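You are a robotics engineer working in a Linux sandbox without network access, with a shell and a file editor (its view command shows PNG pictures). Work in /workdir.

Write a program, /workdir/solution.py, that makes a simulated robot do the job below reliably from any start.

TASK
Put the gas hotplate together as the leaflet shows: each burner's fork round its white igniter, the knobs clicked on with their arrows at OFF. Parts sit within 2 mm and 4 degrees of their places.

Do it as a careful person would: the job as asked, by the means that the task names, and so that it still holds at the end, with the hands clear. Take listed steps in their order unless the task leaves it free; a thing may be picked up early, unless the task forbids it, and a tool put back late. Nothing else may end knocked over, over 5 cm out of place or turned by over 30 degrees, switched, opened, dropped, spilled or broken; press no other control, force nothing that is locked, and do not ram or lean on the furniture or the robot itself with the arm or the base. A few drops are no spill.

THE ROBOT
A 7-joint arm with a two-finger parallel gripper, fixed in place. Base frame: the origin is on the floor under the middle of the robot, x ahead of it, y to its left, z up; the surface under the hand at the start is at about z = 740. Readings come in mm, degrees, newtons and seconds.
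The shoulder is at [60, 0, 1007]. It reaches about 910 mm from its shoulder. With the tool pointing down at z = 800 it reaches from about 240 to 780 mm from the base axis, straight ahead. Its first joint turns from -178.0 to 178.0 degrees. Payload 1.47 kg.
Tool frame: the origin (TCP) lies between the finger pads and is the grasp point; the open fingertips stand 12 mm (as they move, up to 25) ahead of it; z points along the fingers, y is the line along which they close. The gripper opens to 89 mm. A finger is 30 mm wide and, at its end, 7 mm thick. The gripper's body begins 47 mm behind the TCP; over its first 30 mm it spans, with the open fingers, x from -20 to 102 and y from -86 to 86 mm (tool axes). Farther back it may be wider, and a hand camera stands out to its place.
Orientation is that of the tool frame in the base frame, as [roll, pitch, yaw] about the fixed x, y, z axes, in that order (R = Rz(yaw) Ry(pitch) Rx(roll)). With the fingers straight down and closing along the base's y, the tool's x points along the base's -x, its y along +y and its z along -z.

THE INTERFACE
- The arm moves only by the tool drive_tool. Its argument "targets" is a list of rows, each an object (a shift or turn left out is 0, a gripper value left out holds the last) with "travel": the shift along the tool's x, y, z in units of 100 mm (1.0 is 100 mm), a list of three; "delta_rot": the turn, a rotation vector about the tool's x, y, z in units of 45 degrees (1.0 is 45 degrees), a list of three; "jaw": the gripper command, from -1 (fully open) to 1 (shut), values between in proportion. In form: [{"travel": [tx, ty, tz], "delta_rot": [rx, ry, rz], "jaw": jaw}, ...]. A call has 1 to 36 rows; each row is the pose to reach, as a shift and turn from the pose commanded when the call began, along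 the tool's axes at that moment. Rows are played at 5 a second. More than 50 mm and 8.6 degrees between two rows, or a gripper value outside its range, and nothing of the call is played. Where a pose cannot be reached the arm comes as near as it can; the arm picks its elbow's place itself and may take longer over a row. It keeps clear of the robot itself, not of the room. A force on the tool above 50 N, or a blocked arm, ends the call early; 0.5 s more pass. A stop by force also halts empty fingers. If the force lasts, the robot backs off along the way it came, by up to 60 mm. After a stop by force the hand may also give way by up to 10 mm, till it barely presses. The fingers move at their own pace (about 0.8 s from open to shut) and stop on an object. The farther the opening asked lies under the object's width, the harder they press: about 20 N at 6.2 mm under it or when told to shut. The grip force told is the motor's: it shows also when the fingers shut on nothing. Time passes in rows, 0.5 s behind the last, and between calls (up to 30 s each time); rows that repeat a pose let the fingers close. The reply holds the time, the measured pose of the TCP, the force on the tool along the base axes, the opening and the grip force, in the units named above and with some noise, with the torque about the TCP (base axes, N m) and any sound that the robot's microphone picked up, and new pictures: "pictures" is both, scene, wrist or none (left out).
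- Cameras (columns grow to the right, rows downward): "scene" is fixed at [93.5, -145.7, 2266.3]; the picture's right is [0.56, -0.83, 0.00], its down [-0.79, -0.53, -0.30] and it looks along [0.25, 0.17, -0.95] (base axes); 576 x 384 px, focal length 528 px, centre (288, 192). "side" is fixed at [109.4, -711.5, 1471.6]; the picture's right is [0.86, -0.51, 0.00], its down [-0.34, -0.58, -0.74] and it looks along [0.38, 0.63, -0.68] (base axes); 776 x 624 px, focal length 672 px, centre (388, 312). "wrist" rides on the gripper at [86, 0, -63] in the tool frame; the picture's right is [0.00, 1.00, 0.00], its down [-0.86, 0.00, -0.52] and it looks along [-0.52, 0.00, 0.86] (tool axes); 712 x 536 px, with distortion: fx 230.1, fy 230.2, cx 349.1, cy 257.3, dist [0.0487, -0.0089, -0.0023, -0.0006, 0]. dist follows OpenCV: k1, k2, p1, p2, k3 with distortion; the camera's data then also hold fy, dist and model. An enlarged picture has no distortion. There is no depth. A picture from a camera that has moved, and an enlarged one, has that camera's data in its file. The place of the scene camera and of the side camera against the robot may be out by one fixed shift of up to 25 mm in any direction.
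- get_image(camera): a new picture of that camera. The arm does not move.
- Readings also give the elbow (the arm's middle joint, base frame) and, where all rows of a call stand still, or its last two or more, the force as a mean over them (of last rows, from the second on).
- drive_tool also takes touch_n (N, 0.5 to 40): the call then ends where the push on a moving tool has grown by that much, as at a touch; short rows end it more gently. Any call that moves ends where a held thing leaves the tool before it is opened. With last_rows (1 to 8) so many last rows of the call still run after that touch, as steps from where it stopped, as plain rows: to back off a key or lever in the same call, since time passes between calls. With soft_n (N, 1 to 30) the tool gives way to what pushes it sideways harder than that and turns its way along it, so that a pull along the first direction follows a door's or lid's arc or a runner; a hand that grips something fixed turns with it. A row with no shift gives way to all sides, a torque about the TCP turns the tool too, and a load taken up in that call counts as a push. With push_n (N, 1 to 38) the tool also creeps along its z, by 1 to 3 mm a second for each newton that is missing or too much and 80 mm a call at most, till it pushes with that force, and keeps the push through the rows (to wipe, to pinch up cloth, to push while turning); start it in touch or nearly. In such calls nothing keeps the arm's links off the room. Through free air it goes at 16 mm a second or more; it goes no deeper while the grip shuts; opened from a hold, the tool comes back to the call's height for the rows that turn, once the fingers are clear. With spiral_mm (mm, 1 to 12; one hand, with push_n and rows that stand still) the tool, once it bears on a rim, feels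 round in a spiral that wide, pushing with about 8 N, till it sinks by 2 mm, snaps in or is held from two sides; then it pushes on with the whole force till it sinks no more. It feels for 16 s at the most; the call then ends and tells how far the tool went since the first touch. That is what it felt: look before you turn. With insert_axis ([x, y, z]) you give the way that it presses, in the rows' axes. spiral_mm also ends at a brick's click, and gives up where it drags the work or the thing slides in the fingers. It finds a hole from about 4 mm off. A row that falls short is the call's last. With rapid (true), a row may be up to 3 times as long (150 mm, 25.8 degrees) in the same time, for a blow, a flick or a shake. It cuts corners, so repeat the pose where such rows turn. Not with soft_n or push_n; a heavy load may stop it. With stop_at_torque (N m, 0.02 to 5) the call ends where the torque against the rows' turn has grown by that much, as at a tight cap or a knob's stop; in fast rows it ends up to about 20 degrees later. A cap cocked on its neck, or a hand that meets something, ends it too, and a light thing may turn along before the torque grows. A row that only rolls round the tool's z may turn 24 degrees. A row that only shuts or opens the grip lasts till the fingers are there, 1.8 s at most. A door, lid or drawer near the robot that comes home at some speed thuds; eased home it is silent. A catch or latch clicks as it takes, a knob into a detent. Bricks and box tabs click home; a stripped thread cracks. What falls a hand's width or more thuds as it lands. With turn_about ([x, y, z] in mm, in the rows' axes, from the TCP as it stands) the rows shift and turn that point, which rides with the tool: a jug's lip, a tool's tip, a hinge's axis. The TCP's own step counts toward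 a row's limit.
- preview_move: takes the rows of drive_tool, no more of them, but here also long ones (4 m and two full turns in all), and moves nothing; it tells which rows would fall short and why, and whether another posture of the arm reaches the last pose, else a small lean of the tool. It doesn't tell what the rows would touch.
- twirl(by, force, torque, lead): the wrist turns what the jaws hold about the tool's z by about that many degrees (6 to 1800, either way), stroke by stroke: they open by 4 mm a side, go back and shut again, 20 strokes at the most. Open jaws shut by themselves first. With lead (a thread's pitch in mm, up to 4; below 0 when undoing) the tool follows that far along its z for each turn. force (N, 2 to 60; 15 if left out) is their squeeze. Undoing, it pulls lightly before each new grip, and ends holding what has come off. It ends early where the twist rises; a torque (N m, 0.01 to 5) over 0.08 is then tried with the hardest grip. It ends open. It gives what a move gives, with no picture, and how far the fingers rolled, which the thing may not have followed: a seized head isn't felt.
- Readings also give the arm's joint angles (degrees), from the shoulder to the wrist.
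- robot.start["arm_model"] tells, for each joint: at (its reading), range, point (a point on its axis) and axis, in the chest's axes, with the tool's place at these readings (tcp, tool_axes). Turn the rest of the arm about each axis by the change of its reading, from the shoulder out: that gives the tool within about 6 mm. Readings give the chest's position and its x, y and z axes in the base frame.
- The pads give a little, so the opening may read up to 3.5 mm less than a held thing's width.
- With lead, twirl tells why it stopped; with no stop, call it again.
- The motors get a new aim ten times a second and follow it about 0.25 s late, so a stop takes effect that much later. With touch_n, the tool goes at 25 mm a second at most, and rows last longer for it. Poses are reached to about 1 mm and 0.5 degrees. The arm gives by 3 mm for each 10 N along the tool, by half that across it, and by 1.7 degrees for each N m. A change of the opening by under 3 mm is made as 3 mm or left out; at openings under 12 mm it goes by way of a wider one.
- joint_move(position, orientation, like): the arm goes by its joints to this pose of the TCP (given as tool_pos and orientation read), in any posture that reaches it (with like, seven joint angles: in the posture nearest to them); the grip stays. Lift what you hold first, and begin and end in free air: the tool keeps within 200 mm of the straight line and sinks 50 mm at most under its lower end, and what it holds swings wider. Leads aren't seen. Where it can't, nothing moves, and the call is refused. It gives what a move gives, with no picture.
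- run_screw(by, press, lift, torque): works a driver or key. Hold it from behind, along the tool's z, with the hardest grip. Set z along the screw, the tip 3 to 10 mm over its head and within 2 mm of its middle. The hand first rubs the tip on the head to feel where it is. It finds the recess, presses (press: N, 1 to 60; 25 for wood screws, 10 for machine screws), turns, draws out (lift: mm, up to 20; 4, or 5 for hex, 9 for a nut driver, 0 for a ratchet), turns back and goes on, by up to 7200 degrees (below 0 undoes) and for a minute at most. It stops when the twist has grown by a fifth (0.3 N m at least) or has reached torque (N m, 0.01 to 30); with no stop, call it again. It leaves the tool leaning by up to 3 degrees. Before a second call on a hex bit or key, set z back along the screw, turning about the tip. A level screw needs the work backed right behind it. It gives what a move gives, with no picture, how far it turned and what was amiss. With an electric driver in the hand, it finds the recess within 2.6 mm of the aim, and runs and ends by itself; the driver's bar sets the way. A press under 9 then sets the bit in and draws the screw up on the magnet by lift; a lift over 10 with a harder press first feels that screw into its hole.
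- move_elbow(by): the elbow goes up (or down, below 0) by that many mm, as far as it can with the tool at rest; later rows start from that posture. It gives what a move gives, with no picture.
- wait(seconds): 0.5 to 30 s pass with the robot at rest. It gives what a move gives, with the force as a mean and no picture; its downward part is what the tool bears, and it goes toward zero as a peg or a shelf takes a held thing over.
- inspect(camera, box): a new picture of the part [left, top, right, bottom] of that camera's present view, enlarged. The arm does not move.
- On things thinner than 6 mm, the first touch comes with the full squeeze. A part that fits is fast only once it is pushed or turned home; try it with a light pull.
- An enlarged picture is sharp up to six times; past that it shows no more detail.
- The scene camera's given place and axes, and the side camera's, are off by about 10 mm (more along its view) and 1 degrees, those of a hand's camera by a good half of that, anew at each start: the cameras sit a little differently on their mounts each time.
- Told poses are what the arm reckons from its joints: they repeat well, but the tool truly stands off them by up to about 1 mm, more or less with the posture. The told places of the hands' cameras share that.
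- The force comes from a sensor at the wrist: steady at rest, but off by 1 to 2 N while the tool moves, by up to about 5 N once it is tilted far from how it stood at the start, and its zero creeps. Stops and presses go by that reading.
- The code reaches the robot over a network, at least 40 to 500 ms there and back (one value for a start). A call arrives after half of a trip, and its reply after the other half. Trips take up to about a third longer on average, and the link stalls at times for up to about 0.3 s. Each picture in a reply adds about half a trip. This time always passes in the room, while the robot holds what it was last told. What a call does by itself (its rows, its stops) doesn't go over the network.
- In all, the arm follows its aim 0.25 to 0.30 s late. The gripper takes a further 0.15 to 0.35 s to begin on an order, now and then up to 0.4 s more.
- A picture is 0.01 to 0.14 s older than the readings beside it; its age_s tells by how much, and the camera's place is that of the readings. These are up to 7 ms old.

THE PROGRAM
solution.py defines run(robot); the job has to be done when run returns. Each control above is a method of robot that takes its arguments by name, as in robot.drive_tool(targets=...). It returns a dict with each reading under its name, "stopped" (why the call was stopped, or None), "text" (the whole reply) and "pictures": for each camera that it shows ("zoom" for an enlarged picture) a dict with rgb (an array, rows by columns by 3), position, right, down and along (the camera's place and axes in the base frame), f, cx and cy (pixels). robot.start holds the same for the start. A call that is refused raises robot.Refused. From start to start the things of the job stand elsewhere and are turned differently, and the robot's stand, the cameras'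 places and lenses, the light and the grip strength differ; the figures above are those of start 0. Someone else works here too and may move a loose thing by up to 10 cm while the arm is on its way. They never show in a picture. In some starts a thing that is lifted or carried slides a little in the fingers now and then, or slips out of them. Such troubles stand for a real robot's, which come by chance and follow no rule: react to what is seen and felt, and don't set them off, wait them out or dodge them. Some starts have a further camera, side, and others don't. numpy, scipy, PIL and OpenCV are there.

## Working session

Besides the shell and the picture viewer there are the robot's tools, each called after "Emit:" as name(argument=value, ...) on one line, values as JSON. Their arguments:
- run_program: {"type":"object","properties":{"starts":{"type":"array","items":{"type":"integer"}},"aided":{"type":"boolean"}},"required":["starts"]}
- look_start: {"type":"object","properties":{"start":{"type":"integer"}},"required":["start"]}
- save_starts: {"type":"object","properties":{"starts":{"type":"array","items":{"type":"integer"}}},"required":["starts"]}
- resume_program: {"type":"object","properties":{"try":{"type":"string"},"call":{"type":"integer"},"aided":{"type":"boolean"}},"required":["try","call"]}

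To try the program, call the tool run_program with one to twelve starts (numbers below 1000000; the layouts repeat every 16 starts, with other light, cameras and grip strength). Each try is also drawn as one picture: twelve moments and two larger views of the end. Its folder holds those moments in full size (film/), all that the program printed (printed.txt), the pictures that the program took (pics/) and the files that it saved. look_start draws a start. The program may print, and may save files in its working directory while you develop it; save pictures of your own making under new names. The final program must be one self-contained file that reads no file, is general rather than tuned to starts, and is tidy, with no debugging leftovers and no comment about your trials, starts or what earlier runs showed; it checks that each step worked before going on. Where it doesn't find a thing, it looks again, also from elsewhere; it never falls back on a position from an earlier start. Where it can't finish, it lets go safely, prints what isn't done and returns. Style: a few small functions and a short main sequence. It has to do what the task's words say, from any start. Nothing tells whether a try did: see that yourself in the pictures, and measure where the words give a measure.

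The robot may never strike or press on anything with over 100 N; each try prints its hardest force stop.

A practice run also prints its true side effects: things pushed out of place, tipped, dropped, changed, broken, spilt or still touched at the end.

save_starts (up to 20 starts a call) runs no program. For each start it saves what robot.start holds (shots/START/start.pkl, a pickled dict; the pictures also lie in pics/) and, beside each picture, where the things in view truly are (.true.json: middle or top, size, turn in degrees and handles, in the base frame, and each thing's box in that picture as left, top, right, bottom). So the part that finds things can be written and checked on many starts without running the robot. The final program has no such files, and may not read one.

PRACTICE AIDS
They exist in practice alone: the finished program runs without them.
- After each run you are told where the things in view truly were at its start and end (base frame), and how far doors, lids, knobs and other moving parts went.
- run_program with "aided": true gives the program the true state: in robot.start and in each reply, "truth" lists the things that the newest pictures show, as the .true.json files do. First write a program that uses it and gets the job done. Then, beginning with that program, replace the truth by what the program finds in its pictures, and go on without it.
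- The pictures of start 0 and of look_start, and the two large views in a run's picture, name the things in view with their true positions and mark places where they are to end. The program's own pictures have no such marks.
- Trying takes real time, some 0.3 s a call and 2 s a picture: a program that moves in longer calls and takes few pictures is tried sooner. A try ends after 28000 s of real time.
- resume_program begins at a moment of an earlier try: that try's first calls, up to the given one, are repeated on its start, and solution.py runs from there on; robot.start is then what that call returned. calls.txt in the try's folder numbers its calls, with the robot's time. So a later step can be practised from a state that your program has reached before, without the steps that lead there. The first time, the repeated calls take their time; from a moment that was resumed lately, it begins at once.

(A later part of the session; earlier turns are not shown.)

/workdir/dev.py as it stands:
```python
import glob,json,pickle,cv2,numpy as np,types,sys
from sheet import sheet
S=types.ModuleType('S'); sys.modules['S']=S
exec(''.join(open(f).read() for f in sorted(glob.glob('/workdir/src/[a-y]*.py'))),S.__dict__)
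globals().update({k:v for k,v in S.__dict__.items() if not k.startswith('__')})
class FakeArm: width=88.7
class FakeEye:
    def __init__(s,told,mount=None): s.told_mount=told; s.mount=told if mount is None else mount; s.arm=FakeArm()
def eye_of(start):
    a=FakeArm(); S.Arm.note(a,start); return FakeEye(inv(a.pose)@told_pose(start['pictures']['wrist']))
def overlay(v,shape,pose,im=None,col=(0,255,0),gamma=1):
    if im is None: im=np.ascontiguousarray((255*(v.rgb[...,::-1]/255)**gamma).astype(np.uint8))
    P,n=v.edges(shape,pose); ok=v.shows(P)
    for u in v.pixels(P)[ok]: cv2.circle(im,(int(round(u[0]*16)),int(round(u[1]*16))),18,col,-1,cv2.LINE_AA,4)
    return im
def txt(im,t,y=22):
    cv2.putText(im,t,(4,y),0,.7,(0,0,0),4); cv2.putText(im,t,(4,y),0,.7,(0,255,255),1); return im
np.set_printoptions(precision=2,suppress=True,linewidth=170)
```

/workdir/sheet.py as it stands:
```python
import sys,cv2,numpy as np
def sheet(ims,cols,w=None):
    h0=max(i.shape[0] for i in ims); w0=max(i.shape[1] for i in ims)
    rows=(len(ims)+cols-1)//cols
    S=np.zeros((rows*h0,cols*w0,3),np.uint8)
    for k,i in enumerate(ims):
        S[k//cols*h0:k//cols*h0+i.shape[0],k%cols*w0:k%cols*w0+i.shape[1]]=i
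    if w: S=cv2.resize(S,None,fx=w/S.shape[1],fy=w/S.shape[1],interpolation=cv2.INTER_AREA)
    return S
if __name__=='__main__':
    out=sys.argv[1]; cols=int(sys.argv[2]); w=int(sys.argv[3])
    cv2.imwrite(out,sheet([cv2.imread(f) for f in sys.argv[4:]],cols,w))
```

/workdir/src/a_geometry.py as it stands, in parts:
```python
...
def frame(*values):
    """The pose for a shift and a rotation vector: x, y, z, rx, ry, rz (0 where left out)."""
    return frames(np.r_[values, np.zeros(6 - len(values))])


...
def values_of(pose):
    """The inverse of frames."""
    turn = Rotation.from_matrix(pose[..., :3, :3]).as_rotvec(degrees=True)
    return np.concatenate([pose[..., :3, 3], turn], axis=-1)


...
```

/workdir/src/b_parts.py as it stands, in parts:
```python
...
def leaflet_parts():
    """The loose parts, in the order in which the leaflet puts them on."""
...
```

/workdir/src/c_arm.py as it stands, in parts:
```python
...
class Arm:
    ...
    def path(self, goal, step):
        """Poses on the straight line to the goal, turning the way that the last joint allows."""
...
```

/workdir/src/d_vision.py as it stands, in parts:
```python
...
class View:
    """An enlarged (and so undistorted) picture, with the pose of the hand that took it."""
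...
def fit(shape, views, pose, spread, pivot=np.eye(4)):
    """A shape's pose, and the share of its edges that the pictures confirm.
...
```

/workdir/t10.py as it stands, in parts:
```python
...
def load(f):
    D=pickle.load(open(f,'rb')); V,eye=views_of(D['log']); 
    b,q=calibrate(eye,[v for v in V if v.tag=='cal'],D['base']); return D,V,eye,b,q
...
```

```bash
cd /workdir; grep -v '^   \.' runs/011_start17/log.txt | cut -c1-200
```

```text
base [455.3 164.6 799.8  -0.    0.  -89.2] [-0.5 -1.6 -6.5 -0.  -0.7 -0.2]
found [[410, 418], [338, -274], [704, 256], [718, -130], [432, 552], [722, 120], [714, -292], [320, 594], [732, -18], [786, -388], [700, 552], [540, -298], [476, -528], [400, -468], [340, -446]]
== large drip ring
  plan tilt 0 roll 1 -> -4 cost 0
  measure #11 q0.55 d[ 0.1 -0.   0.1 -0.   0.   0. ] [410.1 418.  739.9]
  load #12 q0.71 d[ 0.   0.3 -0.8  1.9 -0.1 -0. ]
  load #13 q0.68 d[ 0.3 -0.1 -0.7 -0.1 -0.2 -0. ]
  down [-0.3 -0.5  1.2  0.2  0.1 59.7]
  measure #14 q0.62 d[ 1.5  0.4 -1.4 -0.4  0.1 -0. ] [456.3 164.5 799.6]
  seated True [ 0.1  1.  -0.2 -0.2  0.  59.7]
== small drip ring
  plan tilt 0 roll 4 -> 0 cost 0
  measure #15 q0.61 d[-1.1 -0.4 -0.3 -0.  -0.   0. ] [ 336.9 -274.4  739.5]
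  load #16 q0.72 d[ 1.2 -0.9 -1.4 -1.3  0.5  0.1]
  load #17 q0.75 d[-0.  -0.2 -0.1  0.  -0.7 -0. ]
  load #18 q0.76 d[-0.1 -0.1 -0.1  0.1 -1.3 -0. ]
!! set_down the small drip ring does not go on to its seat
== large burner body
  measure #19 q0.98 d[ 0.4  1.   0.2  0.   0.  19.1] [705.  255.5 740. ]
  plan tilt 12 roll 2 -> -12 cost 9
  measure #20 q0.90 d[ 0.1 -0.2  0.2 -0.  -0.   0.1] [704.8 255.4 740.2]
  load #21 q0.76 d[-2.1  0.7 -0.7 -0.3 -0.4 -0.1]
  load #22 q0.84 d[ 0.1  0.   0.5 -0.2 -4.3  0.3]
  load #23 q0.88 d[ 0.1  0.   0.4 -0.3 -3.  -0.1]
!! set_down the large burner body does not go on to its seat
== small burner body
  measure #24 q0.97 d[ 1.6  0.1  0.2  0.  -0.   5.8] [ 718.6 -131.5  739.9]
  plan tilt 0 roll 5 -> -19 cost 2
  measure #25 q0.91 d[-0.1 -0.4  0.1 -0.   0.   0.2] [ 718.2 -131.6  740.1]
  load #26 q0.77 d[-1.9  0.4 -0.1 -0.1  1.7  1.3]
  load #27 q0.77 d[-0.1  0.   0.  -0.1  0.1  0.2]
  load #28 q0.93 d[-0.6 -0.   0.5  0.4 -3.8 -1.8]
!! set_down the small burner body does not go on to its seat
== inner flame crown
  plan tilt 0 roll 4 -> -2 cost 0
  measure #29 q0.44 d[ 1.9  1.2 -0.1  0.   0.  -0. ] [433.9 553.2 739.6]
  load #30 q0.49 d[-2.1  0.4  0.1  0.4  0.5  0. ]
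  load #31 q0.51 d[-1.   0.   0.3 -0.5 -1.5 -0. ]
  load #32 q0.48 d[-0.  -0.  -0.1 -0.  -0.   0. ]
!! set_down the inner flame crown does not go on to its seat
== large flame ring
  plan tilt 0 roll 6 -> 3 cost 0
  measure #33 q0.40 d[ 3.7 -0.7  0.2 -0.   0.  -0. ] [725.7 119.3 740. ]
  load #34 q0.42 d[ 0.9  1.  -0.5  1.8  0.9 -0. ]
  load #35 q0.43 d[ 0.1  0.1 -0.2  0.6  0.7 -0. ]
  load #36 q0.43 d[-0.   0.  -0.1 -0.1 -0.2  0. ]
!! set_down the large flame ring does not go on to its seat
== small flame ring
  plan tilt 12 roll 4 -> 1 cost 9
  measure #37 q0.50 d[ 2.4 -2.2  0.3  0.   0.  -0. ] [ 716.4 -294.2  740. ]
  load #38 q0.33 d[-1.6  0.5  0.3 -0.3 -1.4 -0. ]
  load #39 q0.28 d[-0.9  0.1  0.8 -0.1 -0.7 -0. ]
  down [  0.2  -0.    1.5   0.   -0.3 100. ]
  measure #40 q0.43 d[ 1.4  0.2 -1.  -0.3 -0.1  0. ] [459.8 -70.2 822.6]
  seated True [ -0.2   1.3   0.4  -0.1  -0.7 100. ]
== inner burner disc
  plan tilt 0 roll 4 -> -2 cost 0
  measure #41 q0.92 d[-2.   3.8 -0.1  0.  -0.   0. ] [318.  597.8 739.7]
  load #42 q0.66 d[-1.1  0.9 -0.3 -0.2  0.6 -0. ]
  load #43 q0.68 d[-0.3  0.2  0.2  0.2  0.2 -0. ]
  load #44 q0.74 d[-0.2  0.   0.2  0.1 -0.1 -0. ]
!! set_down the inner burner disc does not go on to its seat
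== black ring cap
  plan tilt 0 roll -5 -> 4 cost 0
  measure #45 q0.36 d[ 3.9 -2.1  0.4  0.   0.   0. ] [735.9 -20.1 740.2]
  load #46 q0.86 d[ 1.5 -0.6 -0.7 -0.1 -0.1  0.1]
  load #47 q0.88 d[ 0.  -0.1 -0.  -0.1 -0.2  0. ]
  load #48 q0.88 d[-0.   0.   0.  -0.1 -0.3 -0. ]
!! set_down the black ring cap does not go on to its seat
== small burner disc
  plan tilt 38 roll -12 -> -60 cost 43
  measure #49 q0.96 d[ 4.1 -4.6 -0.2 -0.  -0.   0. ] [ 790.1 -392.6  739.5]
  load #50 q0.82 d[-1.3  1.   0.  -0.7 -0.3 -0.1]
  load #51 q0.81 d[ 0.   0.  -0.  -0.  -0.2 -0. ]
  load #52 q0.82 d[-0.   0.   0.1  0.1 -0.2  0. ]
!! set_down the small burner disc does not go on to its seat
== large grate
  plan tilt 38 roll -18 -> 75 cost 29
  measure #53 q0.32 d[ 1.4 -0.3 -0.1  0.   0.   1.2] [701.4 552.3 739.6]
!! travel the arm was held up on its way (out of reach)
!! set_down the arm was held up on its way (out of reach)
== small grate
  plan tilt 0 roll 17 -> 10 cost 1
  measure #54 q0.35 d[-1.3  0.5 -0.  -0.   0.   0.5] [ 539.2 -299.1  739.7]
  load #55 q0.63 d[-2.6  0.3  1.7 -0.3  0.4 -0.1]
  load #56 q0.72 d[-0.1  0.2  0.1  0.1 -0.1 -0. ]
  load #57 q0.68 d[-0.   0.2 -0.   0.1  0.4  0. ]
!! set_down the small grate does not go on to its seat
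== red gas knob
  measure #58 q0.93 d[ -3.8  -2.5   0.   -0.   -0.  -32.5] [ 477.2 -532.4  739.8]
  plan tilt 0 roll 1 -> 140 cost 30
  measure #59 q0.84 d[-0.5 -0.3  0.  -0.  -0.  -0.4] [ 477.  -533.   739.8]
  load #60 q0.90 d[-1.1  1.  -0.2 -0.3 -0.2 -0.2]
  down [-0.3  0.5 -1.   0.3  0.1  0.2]
  measure #61 q0.88 d[-0.3 -0.3  1.  -0.2 -0.  -0.3] [303.9 213.1 802.9]
  seated True [-0.6  0.2  0.   0.1  0.1 -0.1]
== red gas knob
  measure #62 q0.97 d[ 1.1 -2.5  0.  -0.   0.  38.1] [ 399.9 -470.7  739.8]
  plan tilt 12 roll -22 -> 156 cost 110
  measure #63 q0.87 d[-0.1  0.2  0.   0.  -0.   0.5] [ 399.8 -470.5  739.8]
  load #64 q0.93 d[-0.6  0.5 -0.1 -0.1  0.1 -0.5]
  down [-0.2  0.  -1.3  0.8  0.2  0.2]
  measure #65 q0.91 d[-0.3  0.   1.4 -0.6 -0.1 -0.3] [305.  113.  802.9]
  seated True [-0.5  0.   0.1  0.1  0.1 -0. ]
== red gas knob
  measure #66 q0.93 d[ 0.4  1.8 -0.  -0.  -0.   4.9] [ 339.2 -447.7  739.7]
  plan tilt 0 roll -39 -> 17 cost 90
  measure #67 q0.84 d[ 0.2  0.   0.   0.   0.  -0.1] [ 339.  -447.7  739.8]
  load #68 q0.91 d[-0.2  1.1 -0.4 -0.3  0.5  0.3]
  load #69 q0.90 d[-0.7  0.1 -0.7 -0.   0.3 -0.2]
  load #70 q0.91 d[ 0.1 -0.  -0.4 -0.   1.  -0.1]
  down [ 0.5 -1.6  0.3  0.4 -0.1 -0.1]
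  measure #71 q0.87 d[-0.5  1.8 -0.1 -0.1  0.2 -0.1] [307.7 -72.5 802.9]
  seated True [ 0.   0.1  0.1  0.3  0.1 -0.2]
```

View /workdir/runs/011_start17/film.png

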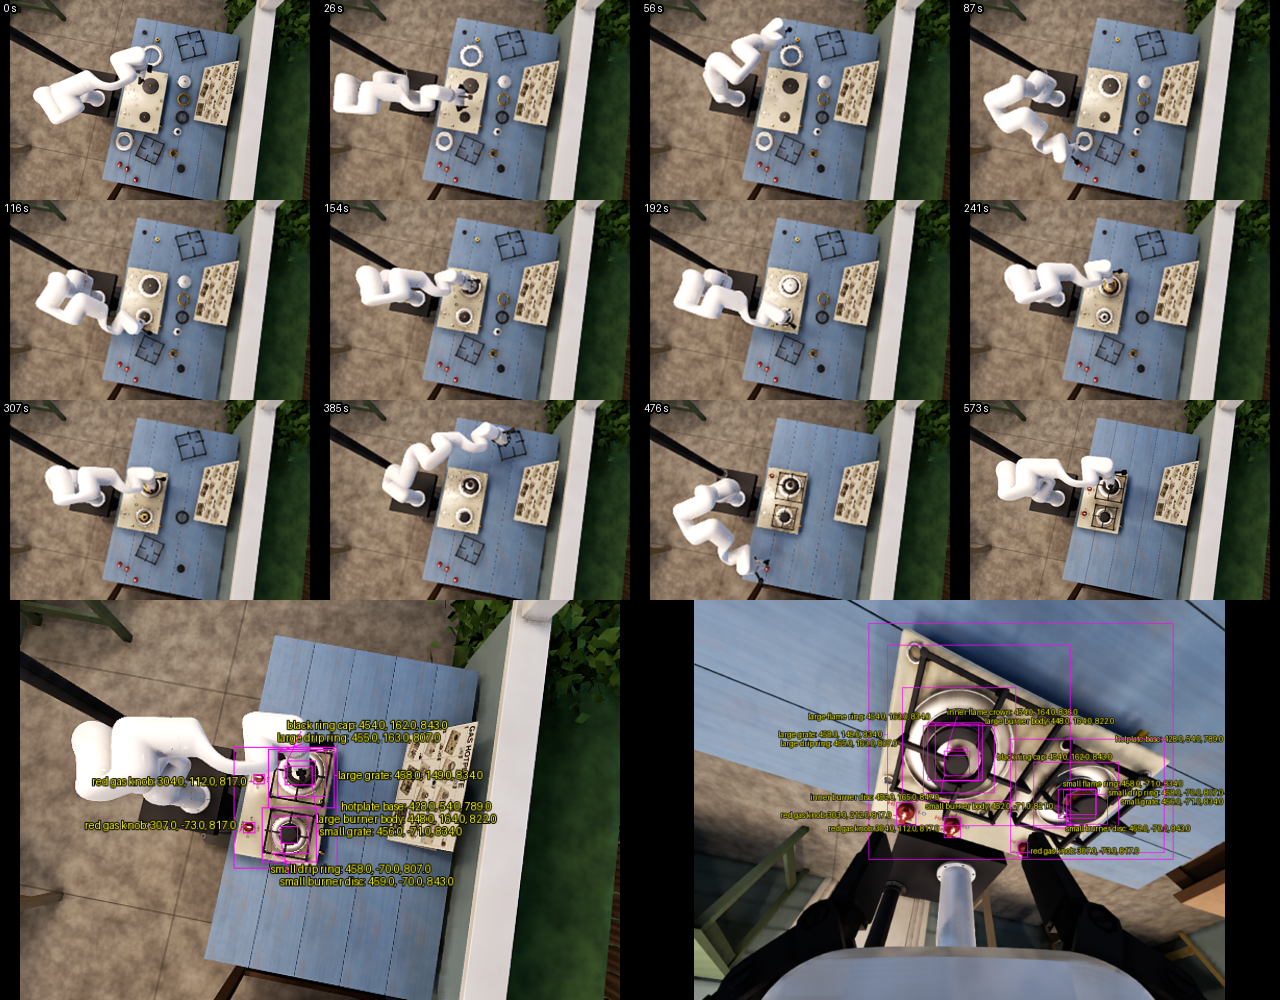

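```bash
cd /workdir; f=runs/011_start17/log.txt; grep -E "^==|set_down.*touch_n" $f | sed -e "s/{'touch_n': 4} None//" -e 's/   \. set_down//' | cut -c1-120 | head -56; awk '/== large grate/,/== small grate/' $f | cut -c1-420; awk '/== red gas/{n++} n==3' $f | cut -c1-330
```

```text
== large drip ring
 23  NO [409.6, 240.7, 830.4] e [-0.3  0.4  5.9] F [-0.9, 0.4, -0.5] T [0.1, 0.14, -0.07] w 3.4 J [ 25   4  10 137  -4  
 23  NO [409.4, 240.4, 828.1] e [-0.3  0.4  4.4] F [-0.8, -0.7, 0.3] T [0.15, 0.06, -0.03] w 4.2 J [ 24   4  11 138  -4 
== small drip ring
 23  NO [436.9, -133.1, 832.0] e [-0.4  0.1  7.2] F [-0.2, -0.7, -0.4] T [-0.09, 0.05, 0.01] w 4.2 J [ -4   0 -16 142   
 22  NO [436.9, -133.8, 831.3] e [-0.2 -0.5  6.6] F [0.0, -0.3, -0.7] T [-0.02, 0.05, 0.0] w 4.2 J [ -4   0 -16 142   2 
 22  NO [436.3, -133.4, 831.4] e [-0.3 -0.1  6.8] F [-0.6, -1.2, 0.0] T [0.0, 0.12, 0.05] w 4.2 J [ -4  -1 -16 144   2  
== large burner body
 14  NO [457.6, 164.9, 854.7] e [-0.2 -0.3  5.5] F [-0.1, -0.4, 0.1] T [0.04, 0.03, 0.0] w 17.5 J [ 16  -4   7 146  -4  
 14  NO [456.5, 164.7, 863.6] e [ 0.4 -0.2 14.3] F [0.1, -0.2, -1.4] T [0.04, 0.04, 0.0] w 17.5 J [ 16  -7   8 149  -5  
 15  NO [454.4, 164.5, 863.2] e [-0.4 -0.  13.9] F [0.5, -0.3, -1.2] T [0.05, 0.09, 0.01] w 17.5 J [ 14  -8   9 152 -10 
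== small burner body
 15  NO [460.0, -71.5, 859.8] e [-0.6 -0.3 14.2] F [-0.2, -0.6, 0.0] T [0.08, 0.06, 0.01] w 32.7 J [  0  -2 -10 138   0 
 15  NO [460.6, -71.4, 859.9] e [-0.1 -0.1 14.3] F [-0.1, -0.7, -0.4] T [0.04, 0.04, -0.01] w 32.7 J [  0  -2 -10 138   
 15  NO [459.8, -70.4, 861.0] e [-0.2  0.4 14.9] F [-0.5, -0.5, 0.0] T [0.08, 0.05, 0.0] w 32.3 J [  0  -4 -10 141  -2  
== inner flame crown
 11  NO [457.2, 165.9, 858.3] e [-0.   0.1  6.2] F [0.2, -0.5, 0.2] T [0.06, 0.03, 0.0] w 30.4 J [ 12   2  11 134  -1  4
 11  NO [457.6, 165.9, 867.2] e [-0.1  0.1 14.8] F [-0.6, -0.7, -0.4] T [0.04, 0.06, -0.01] w 30.4 J [ 12   0  10 134   
 11  NO [457.1, 165.5, 866.7] e [-0.6 -0.3 14.4] F [-0.3, -0.7, -0.8] T [0.1, -0.02, 0.01] w 30.4 J [ 12   0  10 135   1
== large flame ring
 15  NO [433.2, 200.9, 859.8] e [-0.2 -0.1  6.6] F [0.1, -0.3, -2.3] T [0.16, 0.06, -0.01] w 13.3 J [ 14   1  14 135  -3
 14  NO [433.5, 201.4, 859.4] e [0.1 0.  6.4] F [0.0, 0.1, -2.0] T [0.21, 0.1, 0.0] w 13.3 J [ 15   2  15 134  -4  46   
 14  NO [433.7, 201.6, 859.7] e [0.3 0.3 6.8] F [0.2, 0.2, -2.3] T [0.18, 0.07, 0.01] w 13.3 J [ 14   2  15 134  -3  46 
== small flame ring
 11  NO [461.0, -71.0, 854.5] e [ 0.5 -0.4  5.7] F [-0.2, -0.3, -1.0] T [0.02, 0.04, 0.0] w 53.2 J [ -5  -8  -6 152   0 
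 11  NO [460.8, -70.8, 854.3] e [-0.1 -0.1  4.5] F [0.4, -0.3, -2.0] T [0.06, 0.06, 0.0] w 53.2 J [ -5  -9  -6 153  -1  
== inner burner disc
 7  NO [457.5, 165.3, 869.8] e [ 0.  -0.2  6. ] F [0.0, -0.3, 0.5] T [0.05, 0.03, 0.01] w 36.1 J [ 10   1  13 133   0  4
 7  NO [457.5, 165.9, 869.7] e [-0.2  0.   5.6] F [-0.5, -0.3, 0.3] T [0.03, 0.02, 0.0] w 36.1 J [ 10   1  13 133   0  4
 7  NO [457.4, 166.0, 873.2] e [-0.4  0.   8.9] F [-0.6, -0.5, -0.9] T [0.03, 0.1, 0.0] w 36.1 J [ 10   1  13 133   0  4
== black ring cap
 13  NO [469.0, 126.2, 869.5] e [ 0.4 -0.4  7. ] F [0.0, -0.5, -1.8] T [-0.06, -0.01, 0.0] w 18.6 J [  6   0  11 134   0
 13  NO [468.7, 126.3, 869.6] e [ 0.2 -0.2  7.1] F [0.5, -0.3, -1.7] T [-0.07, 0.05, 0.0] w 18.6 J [  6   0  11 135   0 
 13  NO [468.6, 126.4, 869.8] e [ 0.2 -0.   7.3] F [0.6, -0.3, -2.0] T [-0.06, 0.05, 0.0] w 18.6 J [  6   0  11 135   0 
== small burner disc
 7  NO [455.6, -65.0, 867.1] e [-0.9 -0.3  5.6] F [0.2, 0.2, 0.1] T [0.03, 0.06, 0.0] w 57.8 J [106  47 -94 153  22  26 
 7  NO [456.5, -64.7, 867.0] e [-0.  -0.1  5.6] F [0.0, -0.1, 0.1] T [0.04, 0.04, 0.02] w 57.8 J [105  47 -94 152  22  2
 7  NO [456.1, -64.7, 866.8] e [-0.4 -0.2  5.4] F [0.2, 0.0, 0.3] T [0.05, 0.06, 0.0] w 57.8 J [105  48 -94 152  22  26 
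== large grate
== small grate
 7  NO [505.6, -70.2, 883.3] e [-0.3 -0.1  6. ] F [0.2, -0.1, -5.4] T [0.01, -0.21, 0.02] w 6.8 J [-21   3  12 128   0  
 7  NO [505.5, -69.6, 883.5] e [-0.4  0.3  6.1] F [-0.3, -0.2, -5.4] T [0.01, -0.22, -0.01] w 6.8 J [-21   3  12 127  -1
 7  NO [505.8, -70.1, 883.5] e [-0.3 -0.4  6.1] F [0.1, -0.1, -5.2] T [0.01, -0.22, 0.0] w 6.8 J [-21   3  12 128  -1  5
== red gas knob
 10  NO [303.0, 212.3, 844.9] e [ 0.1 -0.   4.8] F [-0.1, 0.1, 0.6] T [-0.01, 0.0, 0.01] w 12.2 J [  10  -19   32  156  
== red gas knob
 11  NO [304.8, 112.6, 857.0] e [ 0.5  0.2 14.1] F [0.0, 0.2, 0.1] T [-0.05, 0.06, 0.03] w 12.2 J [  -9  -24   31  155  
== red gas knob
 11  NO [308.3, -72.6, 855.3] e [ 0.2 -0.4 15.4] F [0.3, -0.1, 0.4] T [0.01, 0.08, 0.01] w 12.2 J [-35 -36  21 166  16  
 11  NO [309.6, -72.3, 854.6] e [ 0.7 -0.1 15.4] F [0.0, 0.2, 0.0] T [-0.03, 0.03, 0.01] w 12.2 J [-34 -35  21 166  15  
 10  NO [309.0, -72.3, 853.7] e [-0.2 -0.1 15. ] F [-0.3, 0.0, 0.4] T [-0.01, 0.02, 0.0] w 12.2 J [-34 -34  20 165  14  
== large grate
  plan tilt 38 roll -18 -> 75 cost 29
   . travel 26  19 ok [651.2, 529.5, 883.3] e [ 1.2 -0.2 -0.6] F [0.1, -0.2, -0.4] T [0.04, 0.02, 0.01] w 18.2 J [ 64  55 -31  72  18  24  15]   t 384.8
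  measure #53 q0.32 d[ 1.4 -0.3 -0.1  0.   0.   1.2] [701.4 552.3 739.6]
   . pick_up 2  None ok [653.0, 528.7, 845.8] e [ 1.1 -0.3  0. ] F [0.4, -0.3, 0.0] T [0.05, 0.08, 0.04] w 18.2 J [ 62  58 -28  72  18  19  13]   t 386.0
   . pick_up 8 {'touch_n': 5} None ok [652.3, 529.4, 823.4] e [ 0.4  0.4 -0.4] F [0.5, -0.4, -0.6] T [0.07, 0.06, 0.05] w 18.2 J [ 62  60 -27  72  19  17  14]   t 388.2
   . pick_up 3  0 ok [652.0, 529.2, 823.2] e [ 0.   0.1 -0.5] F [-0.5, 1.1, -0.2] T [0.03, 0.06, 0.04] w 6.8 J [ 62  60 -27  72  19  17  13]   t 389.8
   . travel 23  None NO [458.3, 105.2, 901.4] e [ 2.3 -4.8  2.1] F [-0.2, -6.4, -0.6] T [-0.03, 0.11, 0.13] w 6.8 J [ -22   -4   19  137   47   59 -123]   t 395.0
!! travel the arm was held up on its way (out of reach)
!! set_down the arm was held up on its way (out of reach)
   . let_go 3  14 ok [458.3, 105.2, 901.4] e [0. 0. 0.] F [0.5, -0.1, -0.4] T [0.02, 0.08, 0.06] w 13.7 J [ -22   -4   19  137   47   59 -123]   t 397.4
   . let_go 6  None NO [457.2, 109.5, 959.3] e [-1.1  4.3 -2.1] F [0.3, 0.1, -0.6] T [0.01, 0.06, 0.03] w 13.7 J [ -22  -10   18  134   45   68 -118]   t 399.2
== small grate
== red gas knob
   . travel 35  89 ok [312.4, -406.7, 859.9] e [-2.4 -0.9  1.8] F [0.2, -0.1, 0.2] T [0.02, 0.03, 0.0] w 88.9 J [-72   4  14 134  -3  31   2]   t 517.7
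  measure #66 q0.93 d[ 0.4  1.8 -0.  -0.  -0.   4.9] [ 339.2 -447.7  739.7]
  plan tilt 0 roll -39 -> 17 cost 90
   . travel 10  24 ok [337.8, -447.5, 841.2] e [-1.4  0.2  1.5] F [0.2, 0.1, 0.2] T [-0.02, 0.03, 0.01] w 23.9 J [-70  20  13 113  -6  47  43]   t 522.5
  measure #67 q0.84 d[ 0.2  0.   0.   0.   0.  -0.1] [ 339.  -447.7  739.8]
   . pick_up 2  None ok [337.7, -448.4, 802.8] e [-1.3 -0.7  1.1] F [0.2, 0.1, 0.6] T [-0.04, 0.03, 0.0] w 23.9 J [-69  24  12 115  -7  42  44]   t 523.7
   . pick_up 8 {'touch_n': 5} None ok [338.1, -447.8, 780.3] e [-0.9 -0.1  0.6] F [0.0, 0.2, 0.3] T [-0.03, 0.0, 0.0] w 23.9 J [-68  27  11 115  -8  39  45]   t 525.9
   . pick_up 3  0 ok [338.2, -447.7, 780.3] e [-0.6  0.   0.5] F [-0.1, 0.2, 0.3] T [-0.04, -0.01, 0.01] w 12.2 J [-68  27  11 115  -8  39  45]   t 527.7
   . travel 17  None ok [308.1, -73.2, 864.8] e [ 0.4  0.1 -0.5] F [-0.1, 0.2, 0.2] T [-0.04, -0.02, 0.0] w 12.2 J [-35 -37  20 166  16  51 -29]   t 532.0
  load #68 q0.91 d[-0.2  1.1 -0.4 -0.3  0.5  0.3]
   . set_down 1  None ok [308.6, -72.4, 859.9] e [ 0.5 -0.2  0. ] F [0.3, -0.3, 0.3] T [0.04, 0.04, 0.0] w 12.2 J [-35 -36  21 166  16  50 -29]   t 532.9
   . set_down 11 {'touch_n': 4} None NO [308.3, -72.6, 855.3] e [ 0.2 -0.4 15.4] F [0.3, -0.1, 0.4] T [0.01, 0.08, 0.01] w 12.2 J [-35 -36  21 166  16  49 -29] stopped in row 4: the force on the tool changed by as much as was asked; the commanded pose now lies on the row's line, as far along as the tool got {'stopped in row 4': 
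   . press_home 6 {'push_n': 10} None ok [308.3, -72.7, 855.0] e [ 0.  -0.1 -0.3] F [-5.6, -0.1, 8.7] T [-0.02, 0.34, 0.01] w 12.2 J [-35 -35  21 166  16  49 -29]   t 536.2
   . press_home 6 {'push_n': 20} None ok [309.0, -72.7, 853.6] e [ 0.7 -0.1 -1.6] F [-8.5, 1.7, 19.7] T [0.1, 0.51, 0.0] w 12.2 J [-35 -34  21 166  16  48 -29]   t 538.0
   . press_home 6 {'push_n': 30} None ok [308.5, -72.6, 852.8] e [ 0.  0. -2.] F [-13.2, 0.9, 29.6] T [0.05, 0.73, 0.01] w 12.2 J [-35 -34  21 166  15  48 -28]   t 539.7
   . press_home 6 {'push_n': 38} None NO [306.9, -72.6, 842.5] e [ -1.6   0.  -11.8] F [-1.4, 0.5, 0.1] T [-0.12, -0.22, 0.0] w 12.2 J [-35 -34  21 168  16  46 -29] stopped in row 2: the force on the tool passed its limit at 50 N (the readings are from after the stop); the commanded pose is now the measured one {'heard': 'snap',
   . press_home 1  None ok [307.0, -72.7, 854.4] e [ 0.1 -0.1  0.5] F [0.3, 0.3, 0.1] T [-0.06, 0.03, 0.01] w 12.2 J [-35 -35  21 166  15  49 -29]  {'heard': 'pop', 'stops so far': '1, the hardest at 50 N'} t 541.4
   . set_down 2  None ok [308.2, -72.2, 865.5] e [0.1 0.  0.6] F [0.2, 0.3, 0.1] T [-0.06, 0.03, 0.01] w 12.2 J [-34 -37  20 165  15  52 -29]  {'stops so far': '1, the hardest at 50 N'} t 542.4
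  load #69 q0.90 d[-0.7  0.1 -0.7 -0.   0.3 -0.2]
   . set_down 1  None ok [309.4, -72.0, 859.8] e [0.5 0.2 0.6] F [0.4, 0.2, 0.3] T [-0.04, 0.06, 0.01] w 12.2 J [-34 -36  20 166  15  50 -28]  {'stops so far': '1, the hardest at 50 N'} t 543.4
   . set_down 11 {'touch_n': 4} None NO [309.6, -72.3, 854.6] e [ 0.7 -0.1 15.4] F [0.0, 0.2, 0.0] T [-0.03, 0.03, 0.01] w 12.2 J [-34 -35  21 166  15  49 -28] stopped in row 5: the force on the tool changed by as much as was asked; the commanded pose now lies on the row's line, as far along as the tool got {'stops so far': '1, 
   . press_home 6 {'push_n': 10} None ok [309.4, -72.6, 854.2] e [-0.2 -0.3 -0.4] F [-4.7, 1.2, 10.2] T [0.0, 0.27, 0.01] w 12.2 J [-35 -34  21 166  15  49 -28]  {'stops so far': '1, the hardest at 50 N'} t 546.7
   . press_home 6 {'push_n': 20} None ok [308.9, -72.4, 853.4] e [-0.7 -0.  -1.1] F [-9.0, 0.2, 19.9] T [-0.05, 0.48, 0.01] w 12.2 J [-35 -34  21 166  15  49 -28]  {'stops so far': '1, the hardest at 50 N'} t 548.5
   . press_home 6 {'push_n': 30} None ok [308.6, -72.9, 852.6] e [-0.8 -0.5 -1.6] F [-14.5, 0.8, 31.3] T [0.04, 0.76, 0.01] w 12.2 J [-35 -33  21 165  14  49 -28]  {'stops so far': '1, the hardest at 50 N'} t 550.2
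   . press_home 6 {'push_n': 38} None NO [307.4, -72.9, 842.2] e [ -1.8  -0.4 -11.6] F [-3.3, -0.7, 2.4] T [-0.13, -0.38, -0.01] w 12.2 J [-34 -33  21 167  15  46 -28] stopped in row 2: the force on the tool passed its limit at 50 N (the readings are from after the stop); the commanded pose is now the measured one {'heard': 'sna
   . press_home 1  None ok [307.0, -71.3, 854.4] e [-0.4  1.6  0.8] F [0.1, 0.3, -0.1] T [-0.05, 0.03, 0.0] w 12.2 J [-34 -34  20 166  15  50 -28]  {'heard': 'pop', 'stops so far': '2, the hardest at 50 N'} t 551.8
   . set_down 2  None ok [309.6, -71.7, 864.4] e [0.7 0.5 0.2] F [0.0, 0.0, 0.2] T [-0.02, -0.01, 0.0] w 12.2 J [-34 -36  20 165  15  52 -28]  {'stops so far': '2, the hardest at 50 N'} t 552.8
  load #70 q0.91 d[ 0.1 -0.  -0.4 -0.   1.  -0.1]
   . set_down 1  None ok [309.3, -72.2, 858.7] e [ 0.1 -0.  -0. ] F [0.2, 0.0, 0.1] T [-0.02, 0.03, 0.02] w 12.2 J [-34 -34  20 165  14  50 -28]  {'stops so far': '2, the hardest at 50 N'} t 553.7
   . set_down 10 {'touch_n': 4} None NO [309.0, -72.3, 853.7] e [-0.2 -0.1 15. ] F [-0.3, 0.0, 0.4] T [-0.01, 0.02, 0.0] w 12.2 J [-34 -34  20 165  14  49 -28] stopped in row 5: the force on the tool changed by as much as was asked; the commanded pose now lies on the row's line, as far along as the tool got {'stops so far': '2, 
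   . press_home 6 {'push_n': 10} None ok [308.9, -72.4, 853.5] e [-0.1 -0.1 -0.2] F [-3.8, 0.9, 8.2] T [0.02, 0.18, 0.0] w 12.2 J [-34 -33  20 165  14  49 -28]  {'stops so far': '2, the hardest at 50 N'} t 557.0
   . press_home 6 {'push_n': 20} None ok [308.8, -72.6, 852.8] e [-0.2 -0.3 -0.9] F [-8.7, 1.6, 19.3] T [0.05, 0.44, 0.0] w 12.2 J [-34 -33  20 165  14  49 -28]  {'stops so far': '2, the hardest at 50 N'} t 558.8
   . press_home 6 {'push_n': 30} None NO [307.2, -72.6, 842.0] e [ -1.7  -0.2 -11.4] F [-18.3, -0.8, 31.5] T [-0.11, 0.02, 0.01] w 12.2 J [-34 -32  20 167  15  46 -28]  {'heard': 'snap', 'stops so far': '2, the hardest at 50 N'} t 560.6
   . press_home 6 {'push_n': 38} None ok [307.3, -72.6, 842.0] e [0.1 0.  0. ] F [-19.9, 1.1, 38.5] T [-0.07, 0.18, 0.01] w 12.2 J [-34 -32  20 167  15  46 -28]  {'stops so far': '2, the hardest at 50 N'} t 562.4
   . press_home 1  None NO [307.3, -72.6, 842.0] e [  0.    0.  -11.4] F [-5.6, -3.0, 6.9] T [-0.18, -0.07, 0.02] w 12.2 J [-34 -32  20 167  15  46 -28]  {'stops so far': '2, the hardest at 50 N'} t 563.2
  down [ 0.5 -1.6  0.3  0.4 -0.1 -0.1]
   . let_go 3  18 ok [307.0, -72.6, 842.2] e [-0.3  0.   0.2] F [0.6, -0.1, 0.8] T [0.01, 0.03, 0.01] w 17.9 J [-34 -33  20 167  15  46 -28]  {'stops so far': '2, the hardest at 50 N'} t 565.6
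   . let_go 6  None ok [309.4, -72.0, 900.0] e [ 2.2  0.6 -2. ] F [0.1, 0.2, 0.4] T [-0.04, 0.01, 0.01] w 17.9 J [-28 -38  12 161   8  59 -24]  {'stops so far': '2, the hardest at 50 N'} t 567.7
  measure #71 q0.87 d[-0.5  1.8 -0.1 -0.1  0.2 -0.1] [307.7 -72.5 802.9]
  seated True [ 0.   0.1  0.1  0.3  0.1 -0.2]
   . travel 14  89 ok [457.3, 165.7, 1017.2] e [ 2.   1.1 -2.6] F [0.5, 0.0, 0.2] T [-0.01, 0.08, 0.01] w 88.9 J [-15 -11  34 118   6  72  -6]  {'stops so far': '2, the hardest at 50 N'} t 572.5
```

```bash
cd /workdir; cat >> dev.py <<'E'
PARTS={p.name:p for p in leaflet_parts()}
def load_run(d):
    L=pickle.load(open(glob.glob(f'/workdir/runs/{d}*/log.pkl')[0],'rb')); out=[]
    eye=FakeEye(L[0]['told'],L[-1]['mount'])
    for k,l in enumerate(L):
        v=View.__new__(View); v.rgb=cv2.imdecode(l['jpg'],1).astype(np.float32); v.focal=l['focal']; v.centre=l['centre']; v.tool=l['tool']; v.width=l['width']; v.eye=eye
        v.tag=l['tag']; v.part=PARTS.get(l['part']); v.base=l['base']; v.fits=l['fits']; v.n=k; v.fit=max(l['fits'],key=lambda f:f['q']) if l['fits'] else None; out.append(v)
    return out
def show(V,ids,cols=4,w=2000,gamma=.8,out='v/a.png'):
    ims=[]
    for k in ids:
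        v=V[k]; im=np.ascontiguousarray((255*(v.rgb[...,::-1]/255)**gamma).astype(np.uint8))
        if v.fit:
            sh=v.part.shape if v.part is not None and len(v.part.shape)==v.fit['n'] else S.FITTING_EDGES if v.fit['n']==len(S.FITTING_EDGES) else None
            if sh is not None: overlay(v,sh,v.fit['pose'],im)
        ims.append(txt(im,'%d %s %s'%(k,v.tag,'%.2f'%v.fit['q'] if v.fit else '')))
    cv2.imwrite(out,sheet(ims,cols,w))
E
cat > show.py <<'E'
from dev import *
V=load_run(sys.argv[1]); ids=[int(a) for a in sys.argv[2:]]
c=min(len(ids),4 if len(ids)>9 else 3); show(V,ids,c,min(2000,712*c))
E
python show.py 011 12 16 21 23 26 30 34 38 42 46 50 55 60 53 54 14; python - <<'E'
import sys; sys.path.insert(0,'/workdir')
from dev import *
V=load_run('011')
for v in V:
    if v.tag=='measure_load':
        h=inv(v.tool)@v.fit['pose']; print(v.n,v.part.name,values_of(h@frame(0,0,0))[:3],'axis',np.degrees(h[:2,2]))
E
```

```text
12 large drip ring [-0.3  87.41 30.38] axis [0.19 1.79]
13 large drip ring [-0.01 87.32 29.56] axis [0.41 1.73]
16 small drip ring [ -0.33 -65.63  29.69] axis [-0.64 -1.31]
17 small drip ring [ -0.48 -65.82  29.52] axis [ 0.08 -1.29]
18 small drip ring [ -0.72 -65.94  29.36] axis [ 1.35 -1.24]
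21 large burner body [-12.63   0.4   45.79] axis [12.28 -0.28]
22 large burner body [-14.36   0.43  45.29] axis [16.43 -0.34]
23 large burner body [-15.53   0.59  44.91] axis [19.32 -0.64]
26 small burner body [-0.84  0.39 43.91] axis [-1.78 -0.15]
27 small burner body [-0.88  0.47 43.93] axis [-1.87 -0.25]
28 small burner body [-2.94  0.34 44.38] axis [1.88 0.1 ]
30 inner flame crown [-1.81  0.3  32.87] axis [-0.71  0.37]
31 inner flame crown [-3.11  0.45 33.09] axis [ 0.81 -0.16]
32 inner flame crown [-3.12  0.44 33.03] axis [ 0.86 -0.18]
34 large flame ring [ 0.78 41.57 35.04] axis [-0.91  1.61]
35 large flame ring [ 1.01 41.51 35.28] axis [-1.6   2.21]
36 large flame ring [ 0.97 41.57 35.11] axis [-1.43  2.09]
38 small flame ring [-8.83  0.3  28.37] axis [13.33 -0.34]
39 small flame ring [-9.83  0.38 29.1 ] axis [14.03 -0.42]
42 inner burner disc [-2.09  0.24 29.6 ] axis [-0.48 -0.18]
43 inner burner disc [-2.36  0.38 29.85] axis [-0.68  0.01]
44 inner burner disc [-2.53  0.38 30.01] axis [-0.6   0.14]
46 black ring cap [  1.19 -40.18  32.27] axis [0.11 0.02]
47 black ring cap [  1.18 -40.25  32.29] axis [ 0.36 -0.06]
48 black ring cap [  1.09 -40.22  32.38] axis [ 0.66 -0.18]
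50 small burner disc [-14.55   0.42  28.34] axis [35.43 -0.5 ]
51 small burner disc [-14.56   0.45  28.26] axis [35.59 -0.55]
52 small burner disc [-14.61   0.46  28.28] axis [35.77 -0.5 ]
55 small grate [-46.3    0.41  81.21] axis [-0.71 -0.38]
56 small grate [-46.56   0.5   81.24] axis [-0.58 -0.32]
57 small grate [-46.19   0.53  81.51] axis [-0.97 -0.23]
60 red gas knob [-0.99  0.35 40.25] axis [ 0.34 -0.28]
64 red gas knob [-9.67  0.43 42.03] axis [11.87 -0.4 ]
68 red gas knob [-0.31  0.36 40.12] axis [-0.29 -0.18]
69 red gas knob [-0.95  0.43 39.45] axis [-0.55 -0.2 ]
70 red gas knob [-0.56  0.44 39.02] axis [-1.53 -0.23]
```

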